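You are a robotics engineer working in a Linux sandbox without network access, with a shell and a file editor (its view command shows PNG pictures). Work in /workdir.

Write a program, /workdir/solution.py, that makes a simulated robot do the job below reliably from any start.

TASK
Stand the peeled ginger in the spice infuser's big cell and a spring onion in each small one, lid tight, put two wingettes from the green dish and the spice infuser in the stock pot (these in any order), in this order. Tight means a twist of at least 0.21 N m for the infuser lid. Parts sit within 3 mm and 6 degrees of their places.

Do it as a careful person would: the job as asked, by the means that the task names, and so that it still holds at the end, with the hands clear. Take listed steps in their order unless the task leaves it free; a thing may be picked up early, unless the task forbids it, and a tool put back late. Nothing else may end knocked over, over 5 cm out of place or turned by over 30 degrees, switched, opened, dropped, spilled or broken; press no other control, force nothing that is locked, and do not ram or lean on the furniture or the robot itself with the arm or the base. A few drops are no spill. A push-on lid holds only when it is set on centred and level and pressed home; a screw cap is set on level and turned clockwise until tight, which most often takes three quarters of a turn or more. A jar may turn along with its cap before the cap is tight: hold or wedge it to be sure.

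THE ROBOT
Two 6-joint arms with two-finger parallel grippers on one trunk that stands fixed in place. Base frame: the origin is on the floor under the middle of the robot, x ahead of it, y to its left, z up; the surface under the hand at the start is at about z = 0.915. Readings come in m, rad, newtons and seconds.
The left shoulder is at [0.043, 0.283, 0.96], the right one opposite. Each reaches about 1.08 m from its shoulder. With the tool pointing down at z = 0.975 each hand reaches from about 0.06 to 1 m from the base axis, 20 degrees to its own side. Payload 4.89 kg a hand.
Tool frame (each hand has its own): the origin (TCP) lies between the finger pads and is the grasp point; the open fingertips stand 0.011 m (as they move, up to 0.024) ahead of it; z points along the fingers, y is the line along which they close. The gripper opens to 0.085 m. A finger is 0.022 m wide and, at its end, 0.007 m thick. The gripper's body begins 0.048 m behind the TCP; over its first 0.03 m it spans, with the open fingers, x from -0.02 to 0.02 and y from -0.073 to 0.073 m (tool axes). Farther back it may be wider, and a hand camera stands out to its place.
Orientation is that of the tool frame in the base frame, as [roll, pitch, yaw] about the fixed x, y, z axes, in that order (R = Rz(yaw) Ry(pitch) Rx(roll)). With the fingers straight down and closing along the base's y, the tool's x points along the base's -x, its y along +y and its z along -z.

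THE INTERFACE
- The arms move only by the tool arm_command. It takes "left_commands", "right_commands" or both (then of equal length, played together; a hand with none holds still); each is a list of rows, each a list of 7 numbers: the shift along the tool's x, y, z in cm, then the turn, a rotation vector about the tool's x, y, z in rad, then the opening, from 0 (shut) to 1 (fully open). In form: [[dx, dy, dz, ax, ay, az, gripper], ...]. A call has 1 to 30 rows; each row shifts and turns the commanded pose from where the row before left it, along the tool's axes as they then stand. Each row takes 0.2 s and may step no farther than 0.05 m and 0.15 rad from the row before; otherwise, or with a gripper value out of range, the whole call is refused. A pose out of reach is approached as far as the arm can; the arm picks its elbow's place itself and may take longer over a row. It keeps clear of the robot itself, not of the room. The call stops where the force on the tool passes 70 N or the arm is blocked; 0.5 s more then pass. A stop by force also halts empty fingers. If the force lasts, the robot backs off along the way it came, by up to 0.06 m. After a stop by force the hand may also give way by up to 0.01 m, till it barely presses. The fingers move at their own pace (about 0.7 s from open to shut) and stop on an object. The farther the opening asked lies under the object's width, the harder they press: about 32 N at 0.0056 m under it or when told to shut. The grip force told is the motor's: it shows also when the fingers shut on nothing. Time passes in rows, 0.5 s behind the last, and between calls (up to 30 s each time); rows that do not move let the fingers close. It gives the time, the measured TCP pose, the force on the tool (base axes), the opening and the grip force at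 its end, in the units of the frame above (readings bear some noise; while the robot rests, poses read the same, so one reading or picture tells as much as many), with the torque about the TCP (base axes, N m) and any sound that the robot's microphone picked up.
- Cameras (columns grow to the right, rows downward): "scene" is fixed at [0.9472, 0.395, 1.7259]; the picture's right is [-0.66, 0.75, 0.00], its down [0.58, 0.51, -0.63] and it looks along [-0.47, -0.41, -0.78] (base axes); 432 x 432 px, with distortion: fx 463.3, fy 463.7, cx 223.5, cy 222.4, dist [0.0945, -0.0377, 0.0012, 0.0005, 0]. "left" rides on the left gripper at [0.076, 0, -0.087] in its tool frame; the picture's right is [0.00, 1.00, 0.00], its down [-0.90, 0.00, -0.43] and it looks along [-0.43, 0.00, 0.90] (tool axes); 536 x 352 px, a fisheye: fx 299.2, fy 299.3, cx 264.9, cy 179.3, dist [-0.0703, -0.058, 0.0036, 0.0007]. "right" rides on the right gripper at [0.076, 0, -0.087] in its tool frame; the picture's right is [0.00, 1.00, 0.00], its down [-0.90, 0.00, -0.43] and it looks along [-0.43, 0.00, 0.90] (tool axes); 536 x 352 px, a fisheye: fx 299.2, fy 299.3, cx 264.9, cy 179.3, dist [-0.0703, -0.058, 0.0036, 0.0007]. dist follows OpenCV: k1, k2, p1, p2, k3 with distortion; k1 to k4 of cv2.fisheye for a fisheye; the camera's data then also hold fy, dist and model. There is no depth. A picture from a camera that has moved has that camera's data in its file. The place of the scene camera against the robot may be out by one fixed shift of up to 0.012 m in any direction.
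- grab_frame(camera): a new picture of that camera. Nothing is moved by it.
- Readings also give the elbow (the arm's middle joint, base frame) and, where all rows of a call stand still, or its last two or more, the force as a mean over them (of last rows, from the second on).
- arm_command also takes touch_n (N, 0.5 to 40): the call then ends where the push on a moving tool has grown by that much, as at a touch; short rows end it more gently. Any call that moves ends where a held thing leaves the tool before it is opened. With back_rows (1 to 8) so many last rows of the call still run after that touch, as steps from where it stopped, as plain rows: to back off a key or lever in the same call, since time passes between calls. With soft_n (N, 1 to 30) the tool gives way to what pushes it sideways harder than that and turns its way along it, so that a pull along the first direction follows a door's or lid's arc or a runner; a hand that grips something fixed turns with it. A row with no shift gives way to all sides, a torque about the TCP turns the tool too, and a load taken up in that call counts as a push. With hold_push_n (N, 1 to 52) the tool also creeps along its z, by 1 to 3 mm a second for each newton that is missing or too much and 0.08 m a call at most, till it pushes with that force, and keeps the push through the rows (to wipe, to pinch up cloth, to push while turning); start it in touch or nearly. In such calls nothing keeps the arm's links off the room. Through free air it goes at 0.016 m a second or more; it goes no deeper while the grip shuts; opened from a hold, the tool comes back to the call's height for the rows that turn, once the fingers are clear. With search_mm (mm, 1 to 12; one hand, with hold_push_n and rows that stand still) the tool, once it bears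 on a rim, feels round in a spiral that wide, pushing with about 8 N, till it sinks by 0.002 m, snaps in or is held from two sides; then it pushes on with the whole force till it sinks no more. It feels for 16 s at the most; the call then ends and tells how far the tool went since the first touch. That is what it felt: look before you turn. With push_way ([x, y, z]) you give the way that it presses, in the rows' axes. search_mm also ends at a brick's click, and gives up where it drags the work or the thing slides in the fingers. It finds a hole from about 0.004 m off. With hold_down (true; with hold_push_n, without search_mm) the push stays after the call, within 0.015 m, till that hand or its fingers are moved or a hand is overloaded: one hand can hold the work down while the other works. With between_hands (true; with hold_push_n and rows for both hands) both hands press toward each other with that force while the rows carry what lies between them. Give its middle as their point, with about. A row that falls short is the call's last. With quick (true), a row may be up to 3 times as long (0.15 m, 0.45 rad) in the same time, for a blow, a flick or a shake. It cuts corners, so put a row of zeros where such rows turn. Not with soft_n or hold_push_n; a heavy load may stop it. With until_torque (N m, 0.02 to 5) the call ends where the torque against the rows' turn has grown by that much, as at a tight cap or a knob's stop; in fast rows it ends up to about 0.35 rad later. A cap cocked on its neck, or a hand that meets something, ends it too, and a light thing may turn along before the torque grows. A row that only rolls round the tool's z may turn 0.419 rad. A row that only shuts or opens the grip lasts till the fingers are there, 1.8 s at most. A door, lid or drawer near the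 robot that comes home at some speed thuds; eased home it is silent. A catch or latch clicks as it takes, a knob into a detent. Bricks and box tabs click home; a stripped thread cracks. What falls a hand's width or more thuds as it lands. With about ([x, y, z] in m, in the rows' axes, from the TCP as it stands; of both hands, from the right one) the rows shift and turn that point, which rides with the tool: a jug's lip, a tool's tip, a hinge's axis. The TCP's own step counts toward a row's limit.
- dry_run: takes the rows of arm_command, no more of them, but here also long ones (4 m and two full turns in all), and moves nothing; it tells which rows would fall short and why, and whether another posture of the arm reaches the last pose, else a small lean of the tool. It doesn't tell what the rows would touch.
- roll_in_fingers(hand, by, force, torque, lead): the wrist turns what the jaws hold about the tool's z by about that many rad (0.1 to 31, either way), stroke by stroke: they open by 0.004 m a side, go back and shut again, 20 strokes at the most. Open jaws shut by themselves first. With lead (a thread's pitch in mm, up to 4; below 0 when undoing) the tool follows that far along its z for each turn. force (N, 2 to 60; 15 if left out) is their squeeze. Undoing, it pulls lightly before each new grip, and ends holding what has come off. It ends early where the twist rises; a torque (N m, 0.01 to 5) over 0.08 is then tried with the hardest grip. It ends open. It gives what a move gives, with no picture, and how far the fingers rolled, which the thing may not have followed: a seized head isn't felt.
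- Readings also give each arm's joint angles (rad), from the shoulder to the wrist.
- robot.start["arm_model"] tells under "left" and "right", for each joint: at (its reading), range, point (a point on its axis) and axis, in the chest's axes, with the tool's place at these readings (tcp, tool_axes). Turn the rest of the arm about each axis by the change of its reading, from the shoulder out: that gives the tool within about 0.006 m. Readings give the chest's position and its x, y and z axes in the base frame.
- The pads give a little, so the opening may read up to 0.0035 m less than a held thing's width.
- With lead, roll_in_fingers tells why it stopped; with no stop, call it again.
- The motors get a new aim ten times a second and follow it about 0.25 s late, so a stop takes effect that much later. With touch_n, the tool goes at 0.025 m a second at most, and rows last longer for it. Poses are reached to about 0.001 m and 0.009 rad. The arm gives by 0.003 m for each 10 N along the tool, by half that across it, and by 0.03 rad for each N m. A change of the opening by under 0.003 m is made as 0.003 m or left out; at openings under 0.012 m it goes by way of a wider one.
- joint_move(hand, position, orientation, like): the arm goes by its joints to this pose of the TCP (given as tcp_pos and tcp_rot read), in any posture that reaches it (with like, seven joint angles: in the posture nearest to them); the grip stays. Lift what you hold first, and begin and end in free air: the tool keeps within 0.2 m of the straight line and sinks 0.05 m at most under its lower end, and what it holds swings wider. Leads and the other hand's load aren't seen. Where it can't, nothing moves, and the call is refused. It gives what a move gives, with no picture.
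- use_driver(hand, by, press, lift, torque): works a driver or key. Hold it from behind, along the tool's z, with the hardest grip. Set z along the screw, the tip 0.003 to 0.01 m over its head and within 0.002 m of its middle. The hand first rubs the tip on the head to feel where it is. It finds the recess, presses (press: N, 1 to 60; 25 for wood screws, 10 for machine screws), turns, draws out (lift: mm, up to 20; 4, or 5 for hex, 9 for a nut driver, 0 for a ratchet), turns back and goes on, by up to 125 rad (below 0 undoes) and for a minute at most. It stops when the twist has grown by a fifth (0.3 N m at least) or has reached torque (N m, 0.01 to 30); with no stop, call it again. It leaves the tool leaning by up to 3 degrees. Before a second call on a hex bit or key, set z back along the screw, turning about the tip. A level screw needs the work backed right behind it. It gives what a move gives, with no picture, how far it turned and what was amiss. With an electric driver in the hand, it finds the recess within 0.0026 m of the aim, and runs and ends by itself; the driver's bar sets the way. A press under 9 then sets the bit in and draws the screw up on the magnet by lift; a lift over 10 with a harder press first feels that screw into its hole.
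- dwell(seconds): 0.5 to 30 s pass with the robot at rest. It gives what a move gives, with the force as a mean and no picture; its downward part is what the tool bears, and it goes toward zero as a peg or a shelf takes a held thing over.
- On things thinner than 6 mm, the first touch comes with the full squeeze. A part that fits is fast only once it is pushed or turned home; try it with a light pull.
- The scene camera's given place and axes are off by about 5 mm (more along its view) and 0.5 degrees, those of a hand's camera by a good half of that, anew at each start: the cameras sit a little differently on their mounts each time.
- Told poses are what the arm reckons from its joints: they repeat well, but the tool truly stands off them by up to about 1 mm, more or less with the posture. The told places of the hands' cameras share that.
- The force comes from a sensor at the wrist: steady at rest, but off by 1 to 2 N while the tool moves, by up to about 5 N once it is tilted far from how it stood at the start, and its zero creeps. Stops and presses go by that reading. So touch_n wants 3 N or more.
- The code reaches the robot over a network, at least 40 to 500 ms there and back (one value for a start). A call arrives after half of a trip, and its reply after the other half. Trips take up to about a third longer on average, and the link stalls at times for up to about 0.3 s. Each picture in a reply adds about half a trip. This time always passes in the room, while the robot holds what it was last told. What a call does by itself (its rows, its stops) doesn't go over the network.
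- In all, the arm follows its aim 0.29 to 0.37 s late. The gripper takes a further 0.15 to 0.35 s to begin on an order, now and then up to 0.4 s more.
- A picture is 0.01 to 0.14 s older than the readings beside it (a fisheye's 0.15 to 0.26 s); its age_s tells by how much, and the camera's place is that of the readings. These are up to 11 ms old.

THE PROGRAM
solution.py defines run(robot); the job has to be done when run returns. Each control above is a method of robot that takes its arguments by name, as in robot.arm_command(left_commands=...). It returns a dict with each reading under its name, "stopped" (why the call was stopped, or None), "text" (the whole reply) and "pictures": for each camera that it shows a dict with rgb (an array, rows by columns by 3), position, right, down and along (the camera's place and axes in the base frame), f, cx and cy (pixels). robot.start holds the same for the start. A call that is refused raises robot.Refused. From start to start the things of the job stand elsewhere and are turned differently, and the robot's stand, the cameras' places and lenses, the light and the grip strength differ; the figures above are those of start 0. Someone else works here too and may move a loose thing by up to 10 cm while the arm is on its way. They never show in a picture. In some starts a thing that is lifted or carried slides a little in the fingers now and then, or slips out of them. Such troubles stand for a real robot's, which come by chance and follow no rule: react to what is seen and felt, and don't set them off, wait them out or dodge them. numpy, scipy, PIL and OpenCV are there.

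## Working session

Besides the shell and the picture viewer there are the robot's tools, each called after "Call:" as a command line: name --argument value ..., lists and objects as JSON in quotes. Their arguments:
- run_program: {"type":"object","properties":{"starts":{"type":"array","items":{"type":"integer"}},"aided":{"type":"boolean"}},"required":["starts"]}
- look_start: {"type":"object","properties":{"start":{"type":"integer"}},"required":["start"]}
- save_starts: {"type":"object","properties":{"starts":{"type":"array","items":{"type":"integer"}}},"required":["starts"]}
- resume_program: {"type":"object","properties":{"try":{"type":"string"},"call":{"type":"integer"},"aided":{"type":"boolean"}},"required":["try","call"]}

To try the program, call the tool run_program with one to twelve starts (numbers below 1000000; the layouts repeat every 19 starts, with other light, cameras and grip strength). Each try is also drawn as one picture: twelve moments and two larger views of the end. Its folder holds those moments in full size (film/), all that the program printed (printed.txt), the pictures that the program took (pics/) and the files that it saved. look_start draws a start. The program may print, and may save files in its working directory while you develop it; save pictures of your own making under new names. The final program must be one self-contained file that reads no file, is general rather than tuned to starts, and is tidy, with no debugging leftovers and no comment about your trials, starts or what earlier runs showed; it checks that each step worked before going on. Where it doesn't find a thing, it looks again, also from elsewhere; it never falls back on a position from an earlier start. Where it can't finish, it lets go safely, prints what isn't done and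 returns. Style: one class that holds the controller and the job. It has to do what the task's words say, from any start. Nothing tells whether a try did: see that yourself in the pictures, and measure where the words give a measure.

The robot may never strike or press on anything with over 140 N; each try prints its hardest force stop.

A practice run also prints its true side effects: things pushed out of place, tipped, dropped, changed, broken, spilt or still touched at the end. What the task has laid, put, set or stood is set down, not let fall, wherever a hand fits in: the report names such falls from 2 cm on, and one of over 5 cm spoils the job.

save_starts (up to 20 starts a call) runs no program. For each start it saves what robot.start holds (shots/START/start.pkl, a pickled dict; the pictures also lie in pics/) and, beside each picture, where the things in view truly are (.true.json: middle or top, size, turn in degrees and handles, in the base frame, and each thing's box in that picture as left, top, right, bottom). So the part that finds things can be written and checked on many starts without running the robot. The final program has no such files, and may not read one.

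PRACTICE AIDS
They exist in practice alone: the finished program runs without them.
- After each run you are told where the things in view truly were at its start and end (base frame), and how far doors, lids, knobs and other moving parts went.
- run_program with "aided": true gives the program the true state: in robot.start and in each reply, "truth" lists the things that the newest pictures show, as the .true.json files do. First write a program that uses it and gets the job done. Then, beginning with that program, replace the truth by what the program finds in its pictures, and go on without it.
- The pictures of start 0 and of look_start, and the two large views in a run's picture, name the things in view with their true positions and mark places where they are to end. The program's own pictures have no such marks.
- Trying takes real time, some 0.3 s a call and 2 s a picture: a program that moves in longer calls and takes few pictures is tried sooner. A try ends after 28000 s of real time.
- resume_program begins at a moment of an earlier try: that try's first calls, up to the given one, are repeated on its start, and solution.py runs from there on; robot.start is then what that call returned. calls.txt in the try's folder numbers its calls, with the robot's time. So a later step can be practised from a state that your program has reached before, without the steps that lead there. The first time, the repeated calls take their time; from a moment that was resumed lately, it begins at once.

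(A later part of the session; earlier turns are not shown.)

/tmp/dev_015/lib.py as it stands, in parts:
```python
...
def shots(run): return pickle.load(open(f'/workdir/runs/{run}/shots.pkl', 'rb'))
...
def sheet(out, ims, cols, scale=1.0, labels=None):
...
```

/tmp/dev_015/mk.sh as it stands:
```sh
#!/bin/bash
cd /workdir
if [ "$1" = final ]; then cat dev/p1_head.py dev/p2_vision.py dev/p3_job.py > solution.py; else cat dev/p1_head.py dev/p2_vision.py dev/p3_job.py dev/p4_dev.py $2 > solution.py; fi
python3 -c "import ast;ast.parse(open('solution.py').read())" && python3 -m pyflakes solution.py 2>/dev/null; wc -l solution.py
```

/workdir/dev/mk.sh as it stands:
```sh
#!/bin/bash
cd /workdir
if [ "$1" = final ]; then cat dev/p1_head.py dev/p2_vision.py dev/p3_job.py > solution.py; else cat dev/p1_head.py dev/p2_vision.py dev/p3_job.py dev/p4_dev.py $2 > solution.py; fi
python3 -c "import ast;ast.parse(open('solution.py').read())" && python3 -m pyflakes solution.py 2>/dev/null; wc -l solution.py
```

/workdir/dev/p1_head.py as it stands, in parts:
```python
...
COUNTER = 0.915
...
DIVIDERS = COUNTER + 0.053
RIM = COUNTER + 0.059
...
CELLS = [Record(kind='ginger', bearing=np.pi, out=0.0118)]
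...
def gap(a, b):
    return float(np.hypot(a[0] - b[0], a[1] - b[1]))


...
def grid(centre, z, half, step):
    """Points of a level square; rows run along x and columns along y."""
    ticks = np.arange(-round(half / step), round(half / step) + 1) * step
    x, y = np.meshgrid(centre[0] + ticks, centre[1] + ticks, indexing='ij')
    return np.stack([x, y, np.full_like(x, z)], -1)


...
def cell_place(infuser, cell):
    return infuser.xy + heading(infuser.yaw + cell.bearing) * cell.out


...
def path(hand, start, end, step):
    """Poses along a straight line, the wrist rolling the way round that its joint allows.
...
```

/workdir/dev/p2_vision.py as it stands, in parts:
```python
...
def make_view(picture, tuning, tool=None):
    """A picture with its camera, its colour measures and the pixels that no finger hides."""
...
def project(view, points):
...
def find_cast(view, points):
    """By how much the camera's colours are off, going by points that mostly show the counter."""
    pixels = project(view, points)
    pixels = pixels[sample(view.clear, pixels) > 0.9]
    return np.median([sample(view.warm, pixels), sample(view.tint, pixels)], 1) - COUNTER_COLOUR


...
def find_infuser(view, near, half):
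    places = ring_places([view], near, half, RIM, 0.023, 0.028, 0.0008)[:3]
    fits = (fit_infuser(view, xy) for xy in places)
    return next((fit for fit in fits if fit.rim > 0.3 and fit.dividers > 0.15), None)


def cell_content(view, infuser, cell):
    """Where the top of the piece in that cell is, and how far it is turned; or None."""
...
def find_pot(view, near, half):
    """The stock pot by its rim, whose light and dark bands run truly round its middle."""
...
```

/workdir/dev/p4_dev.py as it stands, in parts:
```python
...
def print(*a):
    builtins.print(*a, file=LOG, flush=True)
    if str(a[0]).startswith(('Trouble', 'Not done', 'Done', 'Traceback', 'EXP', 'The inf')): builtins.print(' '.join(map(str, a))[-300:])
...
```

```bash
cd /workdir && cp solution.py dev/final_033.py && ls runs/033_start200 runs/033_start200/pics | head -24 | tr '\n' ' '; echo; ls runs/033_start200/pics | wc -l; cat runs/033_start200/pics/$(ls runs/033_start200/pics | grep json | tail -1) | tr -d ' \n' | cut -c1-600; echo; tail -12 runs/033_start200/calls.txt | cut -c1-200
```

```text
runs/033_start200: calls.txt film film.png pics printed.txt solution.py  runs/033_start200/pics: 000_left.json 000_left.png 000_right.json 000_right.png 000_scene.json 000_scene.png 003_scene.json 003_scene.png 006_left.json 006_left.png 011_right.json 011_right.png 015_right.json 015_right.png 018_right.json 
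110
{"position":[0.7301,-0.168,1.3321],"right":[-0.8677,-0.497,0.0004],"down":[-0.4885,0.853,0.1834],"along":[-0.0915,0.1589,-0.9831],"f":299.2,"cx":264.9,"cy":179.3,"fy":299.3,"dist":[-0.0703,-0.058,0.0036,0.0007],"model":"fisheye","age_s":0.226}

264 605.8 s arm_command
265 617.1 s arm_command
266 618.3 s dwell
267 618.4 s grab_frame
268 624.8 s arm_command
269 630.8 s arm_command
270 632.1 s arm_command
271 636.4 s arm_command
272 639.7 s arm_command
273 640.8 s dwell
274 640.9 s grab_frame
275 645.9 s arm_command
```

View /workdir/runs/033_start201/film.png

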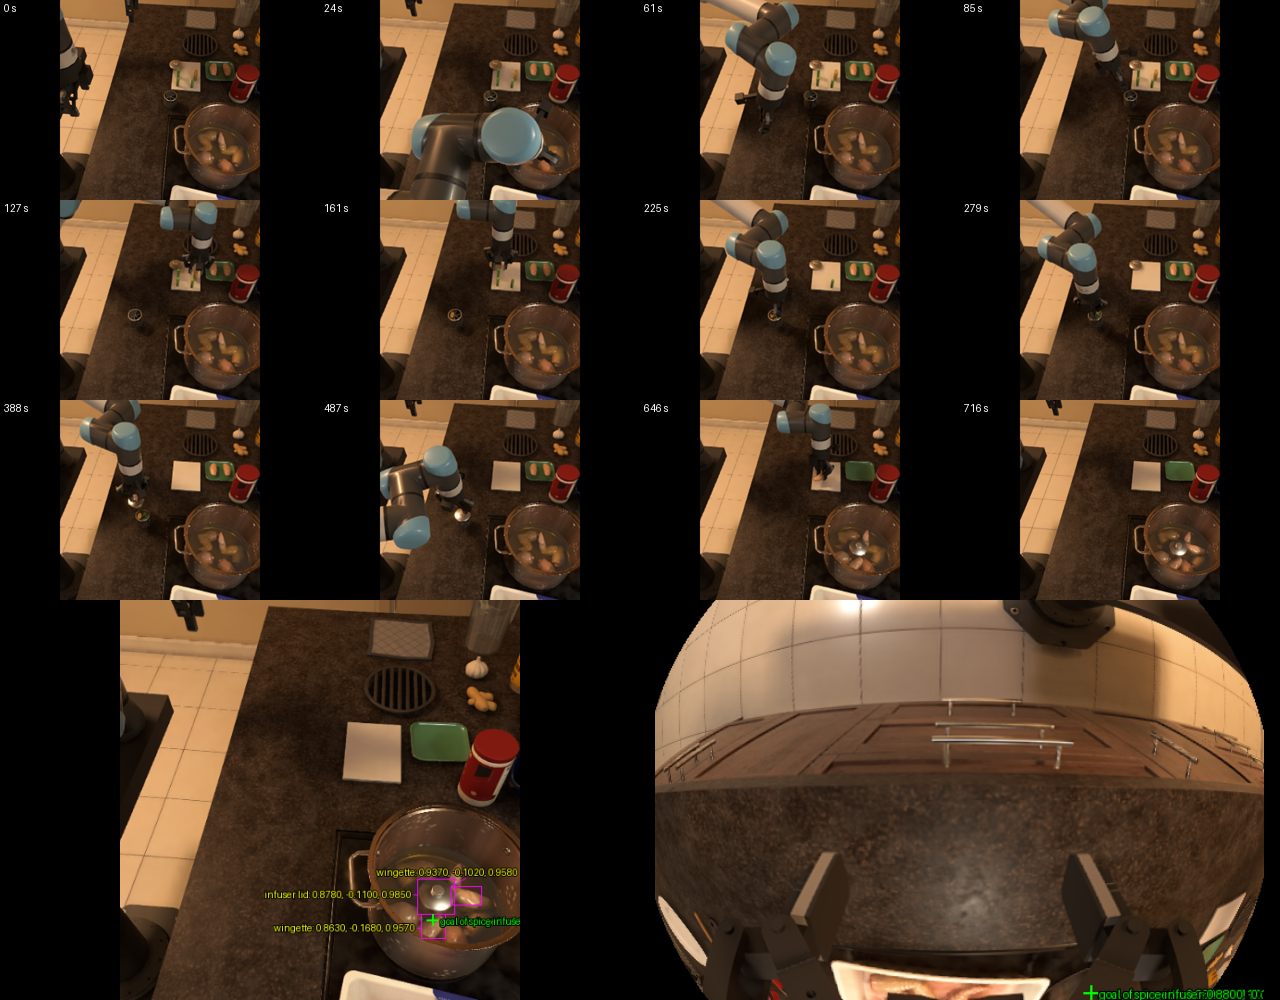

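```bash
cd /workdir && cat > dev/verify.py <<'E'
exec(open('/workdir/dev/lib.py').read())
import json
from PIL import Image
A=[];B=[];L=[]
def load(p,cast=np.zeros(2)):
    pic=json.load(open(p[:-4]+'.json')); pic['rgb']=np.array(Image.open(p).convert('RGB'))
    return make_view(pic,Record(mount=np.zeros(6),cast=cast)),pic['rgb']
def rect(v,im,c,z,half,step):
    px=project(v,grid(c,z,half,step)).astype(np.float32)
    return cv2.remap(im,px[...,0],px[...,1],cv2.INTER_CUBIC)[::-1,::-1].copy()
for d in sorted(glob.glob('runs/%s*'%sys.argv[1])):
    for p in sorted(glob.glob(d+'/pics/*left.png'))[::-1]:
        j=json.load(open(p[:-4]+'.json'))
        if abs(j['position'][2]-(RIM+0.05+0.087))>0.006: continue
        v,im=load(p); x=-np.array(j['along'][:2]); c=v.origin[:2]-x/np.linalg.norm(x)*0.126
        c=v.origin[:2]-x/np.linalg.norm(x)*0.026
        inf=find_infuser(v,c,0.02)
        if inf: break
    v,im=load(p,find_cast(v,grid(c,COUNTER,0.07,0.003)))
    R=[cell_content(v,inf,k) for k in CELLS]
    print(d[5:],os.path.basename(p),[r and round(gap(r.xy,cell_place(inf,k))*1000,1) for r,k in zip(R,CELLS)],'ginger turn',R[0] and round(np.degrees(R[0].turn)))
    A.append(rect(v,im,inf.xy,DIVIDERS,0.033,0.0003))
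    v,im=load(sorted(glob.glob(d+'/pics/*right.png'))[-1]); pot=find_pot(v,v.origin[:2]+0.02,0.15)
    B.append(rect(v,im,pot.xy,0.945,0.121,0.0011)); L.append(d[-3:])
sheet('/tmp/s.png',A[:6]+B[:6]+A[6:]+B[6:],6,1.0,L[:6]*2+L[6:]*2)
E
python3 dev/verify.py 033; python3 - <<'E'
exec(open('/workdir/dev/lib.py').read())
for s in shots('031_start152')[:3]:
    print([t for t in s['truth'] if t['name']=='stock pot'])
E
```

```text
033_start200 201_left.png [1.3, 0.7, 1.1, 3.4] ginger turn 3
033_start201 211_left.png [0.7, 1.0, 0.3, 0.4] ginger turn 1
033_start202 155_left.png [1.1, 0.7, 1.3, 1.0] ginger turn 0
033_start203 168_left.png [1.0, 1.2, 0.6, 0.7] ginger turn 0
033_start204 168_left.png [1.2, 0.5, 1.7, 0.5] ginger turn 0
033_start205 161_left.png [0.9, 0.8, 0.3, 0.7] ginger turn -3
033_start206 159_left.png [0.9, 0.4, 0.9, 0.5] ginger turn -1
033_start207 166_left.png [0.7, 1.0, 0.4, 0.8] ginger turn -1
033_start208 169_left.png [1.1, 0.4, 0.3, 0.6] ginger turn 5
033_start209 164_left.png [0.3, 0.8, 0.5, 0.6] ginger turn -4
033_start210 168_left.png [1.7, 0.3, 1.1, 0.6] ginger turn 0
033_start211 163_left.png [0.7, 1.0, 0.5, 0.6] ginger turn -2
[{'name': 'stock pot', 'top': [0.68, -0.217, 0.92], 'size': [0.169, 0.169], 'yaw': -90.0}]
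[{'name': 'stock pot', 'top': [0.68, -0.217, 0.92], 'size': [0.169, 0.169], 'yaw': -90.0}]
[{'name': 'stock pot', 'top': [0.68, -0.217, 0.92], 'size': [0.169, 0.169], 'yaw': -90.0}, {'name': 'stock pot', 'centre': [0.68, -0.217, 1.003], 'size': [0.255, 0.32, 0.175], 'yaw': -90.0, 'tilt': 0, 'foot_top_z': [0.915, 1.09], 'handles': [[0.83, -0.2, 1.057], [0.53, -0.234, 1.057]]}]
```

View /tmp/s.png

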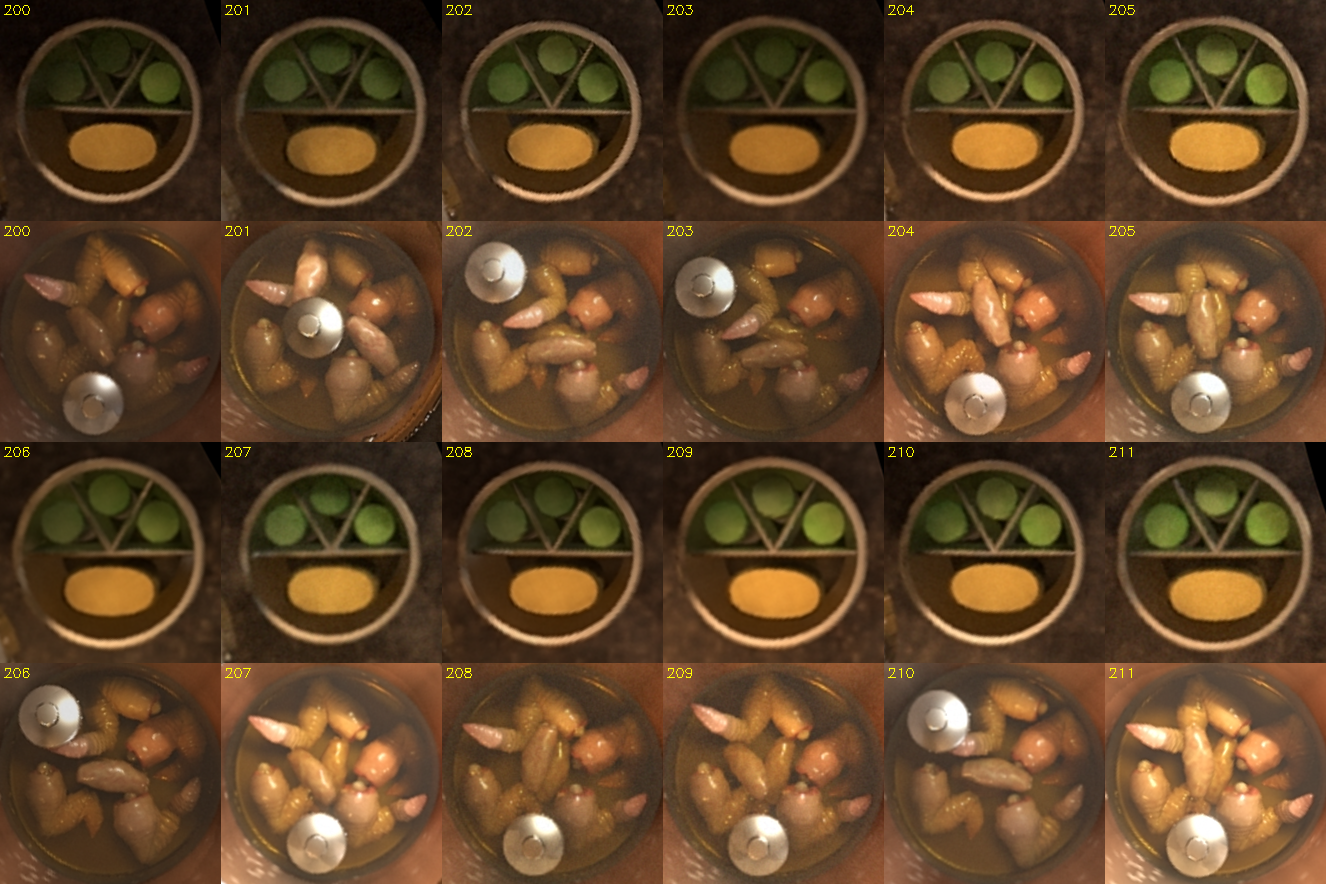

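```bash
cd /workdir && cat > dev/probe.py <<'E'
import numpy as np
def run(robot):
    T = [t for t in robot.grab_frame(camera='right')['truth'] if 'centre' in t]
    I = next(t for t in T if t['name'] == 'spice infuser'); P = next(t for t in T if t['name'] == 'stock pot'); a = np.radians(I['yaw'])
    R = np.array([[np.cos(a), np.sin(a), 0], [-np.sin(a), np.cos(a), 0], [0, 0, 1]])
    for t in T:
        if t['name'] in ('peeled ginger piece', 'spring onion piece', 'infuser lid'):
            print(t['name'], 'in infuser', (R @ np.subtract(t['centre'], I['centre']) * 1000).round(1), 'yaw', (t['yaw'] - I['yaw'] + 90) % 180 - 90, 'tilt', t['tilt'])
        if t['name'] in ('spice infuser', 'wingette'):
            print(t['name'], 'in pot', (np.subtract(t['centre'], P['centre'])[:2] * 1000).round(), 'z', t['centre'][2], 'tilt', t.get('tilt'))
E
cp dev/probe.py solution.py; for r in 200 201 206 208 210; do echo $r $(grep grab_frame runs/033_start$r/calls.txt | tail -1); done
```

```text
200 274 640.9 s grab_frame
201 279 710.2 s grab_frame
206 237 580.8 s grab_frame
208 240 678.1 s grab_frame
210 245 590.7 s grab_frame
```

Call:
resume_program --try "033_start200" --call 274 --aided true

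```text
start 200: the program ran to its end; ended at 641 s after 1 calls; force stops 0; side effects: none; picture: runs/034_start200/film.png
truly, at the start (base frame, m): spice infuser middle [0.601, 0.028, 0.945], turned 167.0 degrees; peeled ginger piece middle [0.637, 0.208, 0.947], turned 1.0 degrees; spring onion piece middle [0.559, 0.209, 0.947], turned -89.0 degrees; spring onion piece middle [0.56, 0.159, 0.947], turned -89.0 degrees; spring onion piece middle [0.624, 0.156, 0.947], turned -89.0 degrees; infuser lid middle [0.599, 0.291, 0.937], turned -22.0 degrees; wingette middle [0.794, 0.263, 0.931], turned -88.0 degrees; wingette middle [0.73, 0.265, 0.931], turned -96.0 degrees; stock pot middle [0.73, -0.167, 1.003], turned -90.0 degrees; small white board middle [0.597, 0.227, 0.919], turned -89.0 degrees; chicken wing middle [0.789, -0.161, 0.936]; trivet middle [0.67, 0.44, 0.924], turned -90.0 degrees
truly, at the end (base frame, m): spice infuser middle [0.658, -0.15, 0.95], turned -49.0 degrees; peeled ginger piece middle [0.65, -0.142, 0.949], turned -48.0 degrees; spring onion piece middle [0.653, -0.166, 0.949], turned 152.0 degrees; spring onion piece middle [0.67, -0.163, 0.949], turned -152.0 degrees; spring onion piece middle [0.675, -0.147, 0.949], turned -75.0 degrees; infuser lid middle [0.658, -0.15, 0.985], turned -134.0 degrees; wingette middle [0.733, -0.168, 0.931], turned 167.0 degrees; stock pot top [0.73, -0.167, 0.92], turned -90.0 degrees; wingette middle [0.726, -0.147, 0.946], turned -145.0 degrees; stock pot middle [0.73, -0.167, 1.003], turned -90.0 degrees; chicken wing middle [0.683, -0.207, 0.94]; chicken wing middle [0.793, -0.161, 0.936]; salt canister lid middle [0.839, 0.127, 1.06], turned -28.0 degrees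; red salt canister middle [0.839, 0.127, 0.989], turned -28.0 degrees; small white board middle [0.597, 0.227, 0.919], turned -89.0 degrees; trivet middle [0.67, 0.44, 0.924], turned -90.0 degrees
truly, parts that move: left rear knob turns from 180 (shut) to 0 (open) degrees: 180 at the start, 180 to 180 on the way, 180 at the end; left front knob turns from 180 (shut) to 0 (open) degrees: 180 at the start, 180 to 180 on the way, 180 at the end
spice infuser in pot [-72.  17.] z 0.95 tilt 0
peeled ginger piece in infuser [-11.3  -0.8  -1. ] yaw 1.0 tilt 0
spring onion piece in infuser [  8.8 -14.3  -1. ] yaw 21.0 tilt 0
spring onion piece in infuser [17.7  0.5 -1. ] yaw 77.0 tilt 0
spring onion piece in infuser [ 8.9 14.8 -1. ] yaw -26.0 tilt 0
infuser lid in infuser [ 0.  0. 35.] yaw -85.0 tilt 0
wingette in pot [ 3. -1.] z 0.931 tilt 0
wingette in pot [-4. 20.] z 0.946 tilt 33
```

Call:
resume_program --try "033_start208" --call 240 --aided true

```text
start 208: the program ran to its end; ended at 679 s after 1 calls; force stops 0; side effects: none; picture: runs/035_start208/film.png
truly, at the start (base frame, m): spice infuser middle [0.596, 0.068, 0.945], turned 152.0 degrees; peeled ginger piece middle [0.7, 0.205, 0.947], turned 0.0 degrees; spring onion piece middle [0.622, 0.207, 0.947], turned -90.0 degrees; spring onion piece middle [0.622, 0.157, 0.947], turned -90.0 degrees; spring onion piece middle [0.686, 0.153, 0.947], turned -90.0 degrees; infuser lid middle [0.66, 0.278, 0.937], turned -90.0 degrees; wingette middle [0.796, 0.266, 0.931], turned -91.0 degrees; wingette middle [0.86, 0.269, 0.931], turned -83.0 degrees; small white board middle [0.66, 0.225, 0.919], turned -90.0 degrees; trivet middle [0.72, 0.44, 0.924], turned -90.0 degrees
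truly, at the end (base frame, m): spice infuser middle [0.709, -0.148, 0.95], turned -48.0 degrees; peeled ginger piece middle [0.701, -0.14, 0.949], turned -47.0 degrees; spring onion piece middle [0.72, -0.161, 0.949], turned -140.0 degrees; spring onion piece middle [0.703, -0.164, 0.949], turned 73.0 degrees; infuser lid middle [0.709, -0.148, 0.985], turned 163.0 degrees; wingette middle [0.783, -0.169, 0.931], turned 162.0 degrees; stock pot top [0.78, -0.167, 0.92], turned -90.0 degrees; wingette middle [0.797, -0.15, 0.945], turned 163.0 degrees; stock pot middle [0.78, -0.167, 1.003], turned -90.0 degrees; chicken wing middle [0.733, -0.206, 0.94]; chicken wing middle [0.842, -0.157, 0.936]; chicken wing middle [0.736, -0.428, 0.938]; chicken wing middle [0.792, -0.444, 0.943]; left rear knob middle [1.133, -0.14, 1.121], turned to 180.0 degrees (shut 180.0, open 0.0); plastic measuring cup middle [1.036, -0.285, 0.957], turned -90.0 degrees; salt canister lid middle [0.889, 0.127, 1.06], turned -28.0 degrees
truly, parts that move: top pantry drawers pan drawer slides from 0 (shut) to 475 (open) mm: 0 at the start, 0 to 0 on the way, 0 at the end; left rear knob turns from 180 (shut) to 0 (open) degrees: 180 at the start, 180 to 180 on the way, 180 at the end; left front knob turns from 180 (shut) to 0 (open) degrees: 180 at the start, 180 to 180 on the way, 180 at the end; top left drawers drawer slides from 0 (shut) to 475 (open) mm: 0 at the start, 0 to 0 on the way, 0 at the end
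spice infuser in pot [-71.  19.] z 0.95 tilt 0
peeled ginger piece in infuser [-11.3  -0.6  -1. ] yaw 1.0 tilt 0
spring onion piece in infuser [17.  -0.5 -1. ] yaw 88.0 tilt 0
spring onion piece in infuser [  7.9 -15.2  -1. ] yaw -59.0 tilt 0
spring onion piece in infuser [ 9.9 14.  -1. ] yaw -43.0 tilt 0
infuser lid in infuser [ 0.  0. 35.] yaw 31.0 tilt 0
wingette in pot [ 3. -2.] z 0.931 tilt 0
wingette in pot [17. 17.] z 0.945 tilt 12
```

Call:
resume_program --try "033_start201" --call 279 --aided true

```text
start 201: the program ran to its end; ended at 711 s after 1 calls; force stops 0; side effects: none; picture: runs/036_start201/film.png
truly, at the start (base frame, m): spice infuser middle [0.697, 0.106, 0.945], turned -54.0 degrees; peeled ginger piece middle [0.8, 0.255, 0.947], turned 0.0 degrees; spring onion piece middle [0.722, 0.257, 0.947], turned -90.0 degrees; spring onion piece middle [0.722, 0.207, 0.947], turned -90.0 degrees; spring onion piece middle [0.786, 0.203, 0.947], turned -90.0 degrees; infuser lid middle [0.706, 0.329, 0.937], turned -36.0 degrees; wingette middle [0.883, 0.315, 0.931], turned -92.0 degrees; stock pot top [0.88, -0.117, 0.92], turned -90.0 degrees; wingette middle [0.947, 0.317, 0.931], turned -84.0 degrees; small white board middle [0.76, 0.275, 0.919], turned -90.0 degrees; trivet middle [0.82, 0.49, 0.924], turned -90.0 degrees
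truly, at the end (base frame, m): spice infuser middle [0.878, -0.11, 0.95], turned -48.0 degrees; peeled ginger piece middle [0.87, -0.102, 0.949], turned -48.0 degrees; spring onion piece middle [0.889, -0.123, 0.949], turned -83.0 degrees; spring onion piece middle [0.873, -0.127, 0.949], turned 71.0 degrees; spring onion piece middle [0.894, -0.107, 0.949], turned -86.0 degrees; infuser lid middle [0.878, -0.11, 0.985], turned -67.0 degrees; wingette middle [0.863, -0.168, 0.957], turned 41.0 degrees; wingette middle [0.937, -0.102, 0.958], turned 167.0 degrees; stock pot middle [0.88, -0.117, 1.003], turned -90.0 degrees; chicken wing middle [0.836, -0.378, 0.938]; chicken wing middle [0.943, -0.118, 0.936]; chicken wing middle [0.892, -0.394, 0.943]; foam meat tray middle [0.823, -0.431, 0.938], turned -97.0 degrees; soaked meat pad middle [0.822, -0.433, 0.922], its own corners [[0.766, -0.291, 0.921], [0.729, -0.547, 0.921], [0.869, -0.57, 0.928], [0.908, -0.318, 0.925]], 100% lying open; chicken wing middle [0.778, -0.482, 0.937]; chicken wing middle [0.855, -0.487, 0.938]
truly, parts that move: top pantry drawers pan drawer slides from 0 (shut) to 475 (open) mm: 0 at the start, 0 to 0 on the way, 0 at the end; top left drawers drawer slides from 0 (shut) to 475 (open) mm: 0 at the start, 0 to 0 on the way, 0 at the end; left rear knob turns from 180 (shut) to 0 (open) degrees: 180 at the start, 180 to 180 on the way, 180 at the end
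spice infuser in pot [-2.  7.] z 0.95 tilt 0
peeled ginger piece in infuser [-11.3  -0.6  -1. ] yaw 0.0 tilt 0
spring onion piece in infuser [17.  -0.5 -1. ] yaw -35.0 tilt 0
spring onion piece in infuser [  9.3 -15.1  -1. ] yaw -61.0 tilt 0
spring onion piece in infuser [ 8.5 13.9 -1. ] yaw -38.0 tilt 0
infuser lid in infuser [ 0.  0. 35.] yaw -19.0 tilt 0
wingette in pot [-17. -51.] z 0.957 tilt 19
wingette in pot [57. 15.] z 0.958 tilt 8
```

Call:
resume_program --try "033_start206" --call 237 --aided true

```text
start 206: the program ran to its end; ended at 581 s after 1 calls; force stops 0; side effects: none; picture: runs/037_start206/film.png
truly, at the start (base frame, m): spice infuser middle [0.607, 0.064, 0.945], turned 111.0 degrees; peeled ginger piece middle [0.8, 0.105, 0.947], turned 0.0 degrees; spring onion piece middle [0.722, 0.107, 0.947], turned -90.0 degrees; spring onion piece middle [0.722, 0.057, 0.947], turned -90.0 degrees; spring onion piece middle [0.786, 0.053, 0.947], turned -90.0 degrees; infuser lid middle [0.76, 0.178, 0.937], turned -90.0 degrees; wingette middle [0.942, 0.168, 0.931], turned -86.0 degrees; stock pot top [0.88, -0.267, 0.92], turned -90.0 degrees; wingette middle [0.878, 0.168, 0.931], turned -94.0 degrees; small white board middle [0.76, 0.125, 0.919], turned -90.0 degrees; trivet middle [0.82, 0.34, 0.924], turned -90.0 degrees
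truly, at the end (base frame, m): spice infuser middle [0.935, -0.209, 0.95], turned -28.0 degrees; peeled ginger piece middle [0.926, -0.202, 0.949], turned -27.0 degrees; spring onion piece middle [0.952, -0.216, 0.949], turned -140.0 degrees; spring onion piece middle [0.95, -0.2, 0.949], turned -67.0 degrees; infuser lid middle [0.935, -0.209, 0.985], turned -171.0 degrees; wingette middle [0.879, -0.267, 0.931], turned 79.0 degrees; stock pot top [0.88, -0.267, 0.92], turned -90.0 degrees; wingette middle [0.877, -0.27, 0.953], turned 80.0 degrees; stock pot middle [0.88, -0.267, 1.003], turned -90.0 degrees; chicken wing middle [0.95, -0.273, 0.936]; chicken wing middle [0.836, -0.528, 0.938]; chicken wing middle [0.892, -0.544, 0.943]; salt canister lid middle [0.989, 0.027, 1.06], turned -28.0 degrees; foam meat tray middle [0.823, -0.581, 0.938], turned -97.0 degrees; left rear knob middle [1.233, -0.24, 1.121], turned to 180.0 degrees (shut 180.0, open 0.0); plastic measuring cup middle [1.136, -0.385, 0.957], turned -90.0 degrees
truly, parts that move: left rear knob turns from 180 (shut) to 0 (open) degrees: 180 at the start, 180 to 180 on the way, 180 at the end; top left drawers drawer slides from 0 (shut) to 475 (open) mm: 0 at the start, 0 to 0 on the way, 0 at the end; left front knob turns from 180 (shut) to 0 (open) degrees: 180 at the start, 180 to 180 on the way, 180 at the end
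spice infuser in pot [55. 58.] z 0.95 tilt 0
peeled ginger piece in infuser [-11.2   2.   -1. ] yaw 1.0 tilt 0
spring onion piece in infuser [18.3  1.8 -1. ] yaw 68.0 tilt 0
spring onion piece in infuser [  9.3 -13.2  -1. ] yaw -42.0 tilt 0
spring onion piece in infuser [ 9. 15. -1.] yaw -39.0 tilt 0
infuser lid in infuser [ 0.  0. 35.] yaw 37.0 tilt 0
wingette in pot [-1.  0.] z 0.931 tilt 0
wingette in pot [-3. -3.] z 0.953 tilt 8
```

Call:
resume_program --try "033_start210" --call 245 --aided true

```text
start 210: the program ran to its end; ended at 591 s after 1 calls; force stops 0; side effects: none; picture: runs/038_start210/film.png
truly, at the start (base frame, m): spice infuser middle [0.64, -0.098, 0.945], turned 24.0 degrees; peeled ginger piece middle [0.623, 0.054, 0.947], turned -6.0 degrees; spring onion piece middle [0.545, 0.064, 0.947], turned -96.0 degrees; spring onion piece middle [0.54, 0.015, 0.947], turned -96.0 degrees; spring onion piece middle [0.603, 0.004, 0.947], turned -96.0 degrees; infuser lid middle [0.559, 0.148, 0.937], turned -11.0 degrees; wingette middle [0.724, 0.115, 0.931], turned -94.0 degrees; wingette middle [0.788, 0.116, 0.931], turned -86.0 degrees; small white board middle [0.585, 0.078, 0.919], turned -96.0 degrees; trivet middle [0.67, 0.29, 0.924], turned -90.0 degrees; stock pot middle [0.73, -0.317, 1.003], turned -90.0 degrees; chicken wing middle [0.683, -0.354, 0.94]
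truly, at the end (base frame, m): spice infuser middle [0.782, -0.262, 0.95], turned -63.0 degrees; peeled ginger piece middle [0.776, -0.252, 0.949], turned -63.0 degrees; spring onion piece middle [0.799, -0.263, 0.949], turned -106.0 degrees; spring onion piece middle [0.773, -0.276, 0.949], turned -138.0 degrees; spring onion piece middle [0.789, -0.277, 0.949], turned -153.0 degrees; infuser lid middle [0.782, -0.262, 0.985], turned -136.0 degrees; wingette middle [0.721, -0.306, 0.931], turned 74.0 degrees; stock pot top [0.73, -0.317, 0.92], turned -90.0 degrees; wingette middle [0.731, -0.319, 0.948], turned 79.0 degrees; stock pot middle [0.73, -0.317, 1.003], turned -90.0 degrees; chicken wing middle [0.801, -0.326, 0.936]; chicken wing middle [0.686, -0.578, 0.938]; chicken wing middle [0.742, -0.594, 0.943]; left rear knob middle [1.083, -0.29, 1.121], turned to 180.0 degrees (shut 180.0, open 0.0); plastic measuring cup middle [0.986, -0.435, 0.957], turned -90.0 degrees; salt canister lid middle [0.838, -0.023, 1.06], turned -28.0 degrees
truly, parts that move: top pantry drawers pan drawer slides from 0 (shut) to 475 (open) mm: 0 at the start, 0 to 0 on the way, 0 at the end; top left drawers drawer slides from 0 (shut) to 475 (open) mm: 0 at the start, 0 to 0 on the way, 0 at the end; left rear knob turns from 180 (shut) to 0 (open) degrees: 180 at the start, 180 to 180 on the way, 180 at the end; left front knob turns from 180 (shut) to 0 (open) degrees: 180 at the start, 180 to 180 on the way, 180 at the end
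spice infuser in pot [52. 55.] z 0.95 tilt 0
peeled ginger piece in infuser [-11.6  -0.8  -1. ] yaw 0.0 tilt 0
spring onion piece in infuser [ 8.6 14.7 -1. ] yaw -43.0 tilt 0
spring onion piece in infuser [  8.4 -14.4  -1. ] yaw -75.0 tilt 0
spring onion piece in infuser [16.5 -0.6 -1. ] yaw -90.0 tilt 0
infuser lid in infuser [ 0.  0. 35.] yaw -73.0 tilt 0
wingette in pot [-9. 11.] z 0.931 tilt 0
wingette in pot [ 1. -2.] z 0.948 tilt 31
```

```bash
cd /workdir && bash dev/mk.sh final && cmp solution.py dev/final_033.py && cmp solution.py runs/033_start200/solution.py && echo same && grep -c "^class " solution.py; grep -n -i -E "truth|open\(|pickle|trial|debug|start [0-9]" solution.py | head
```

```text
1586 solution.py
same
1
```

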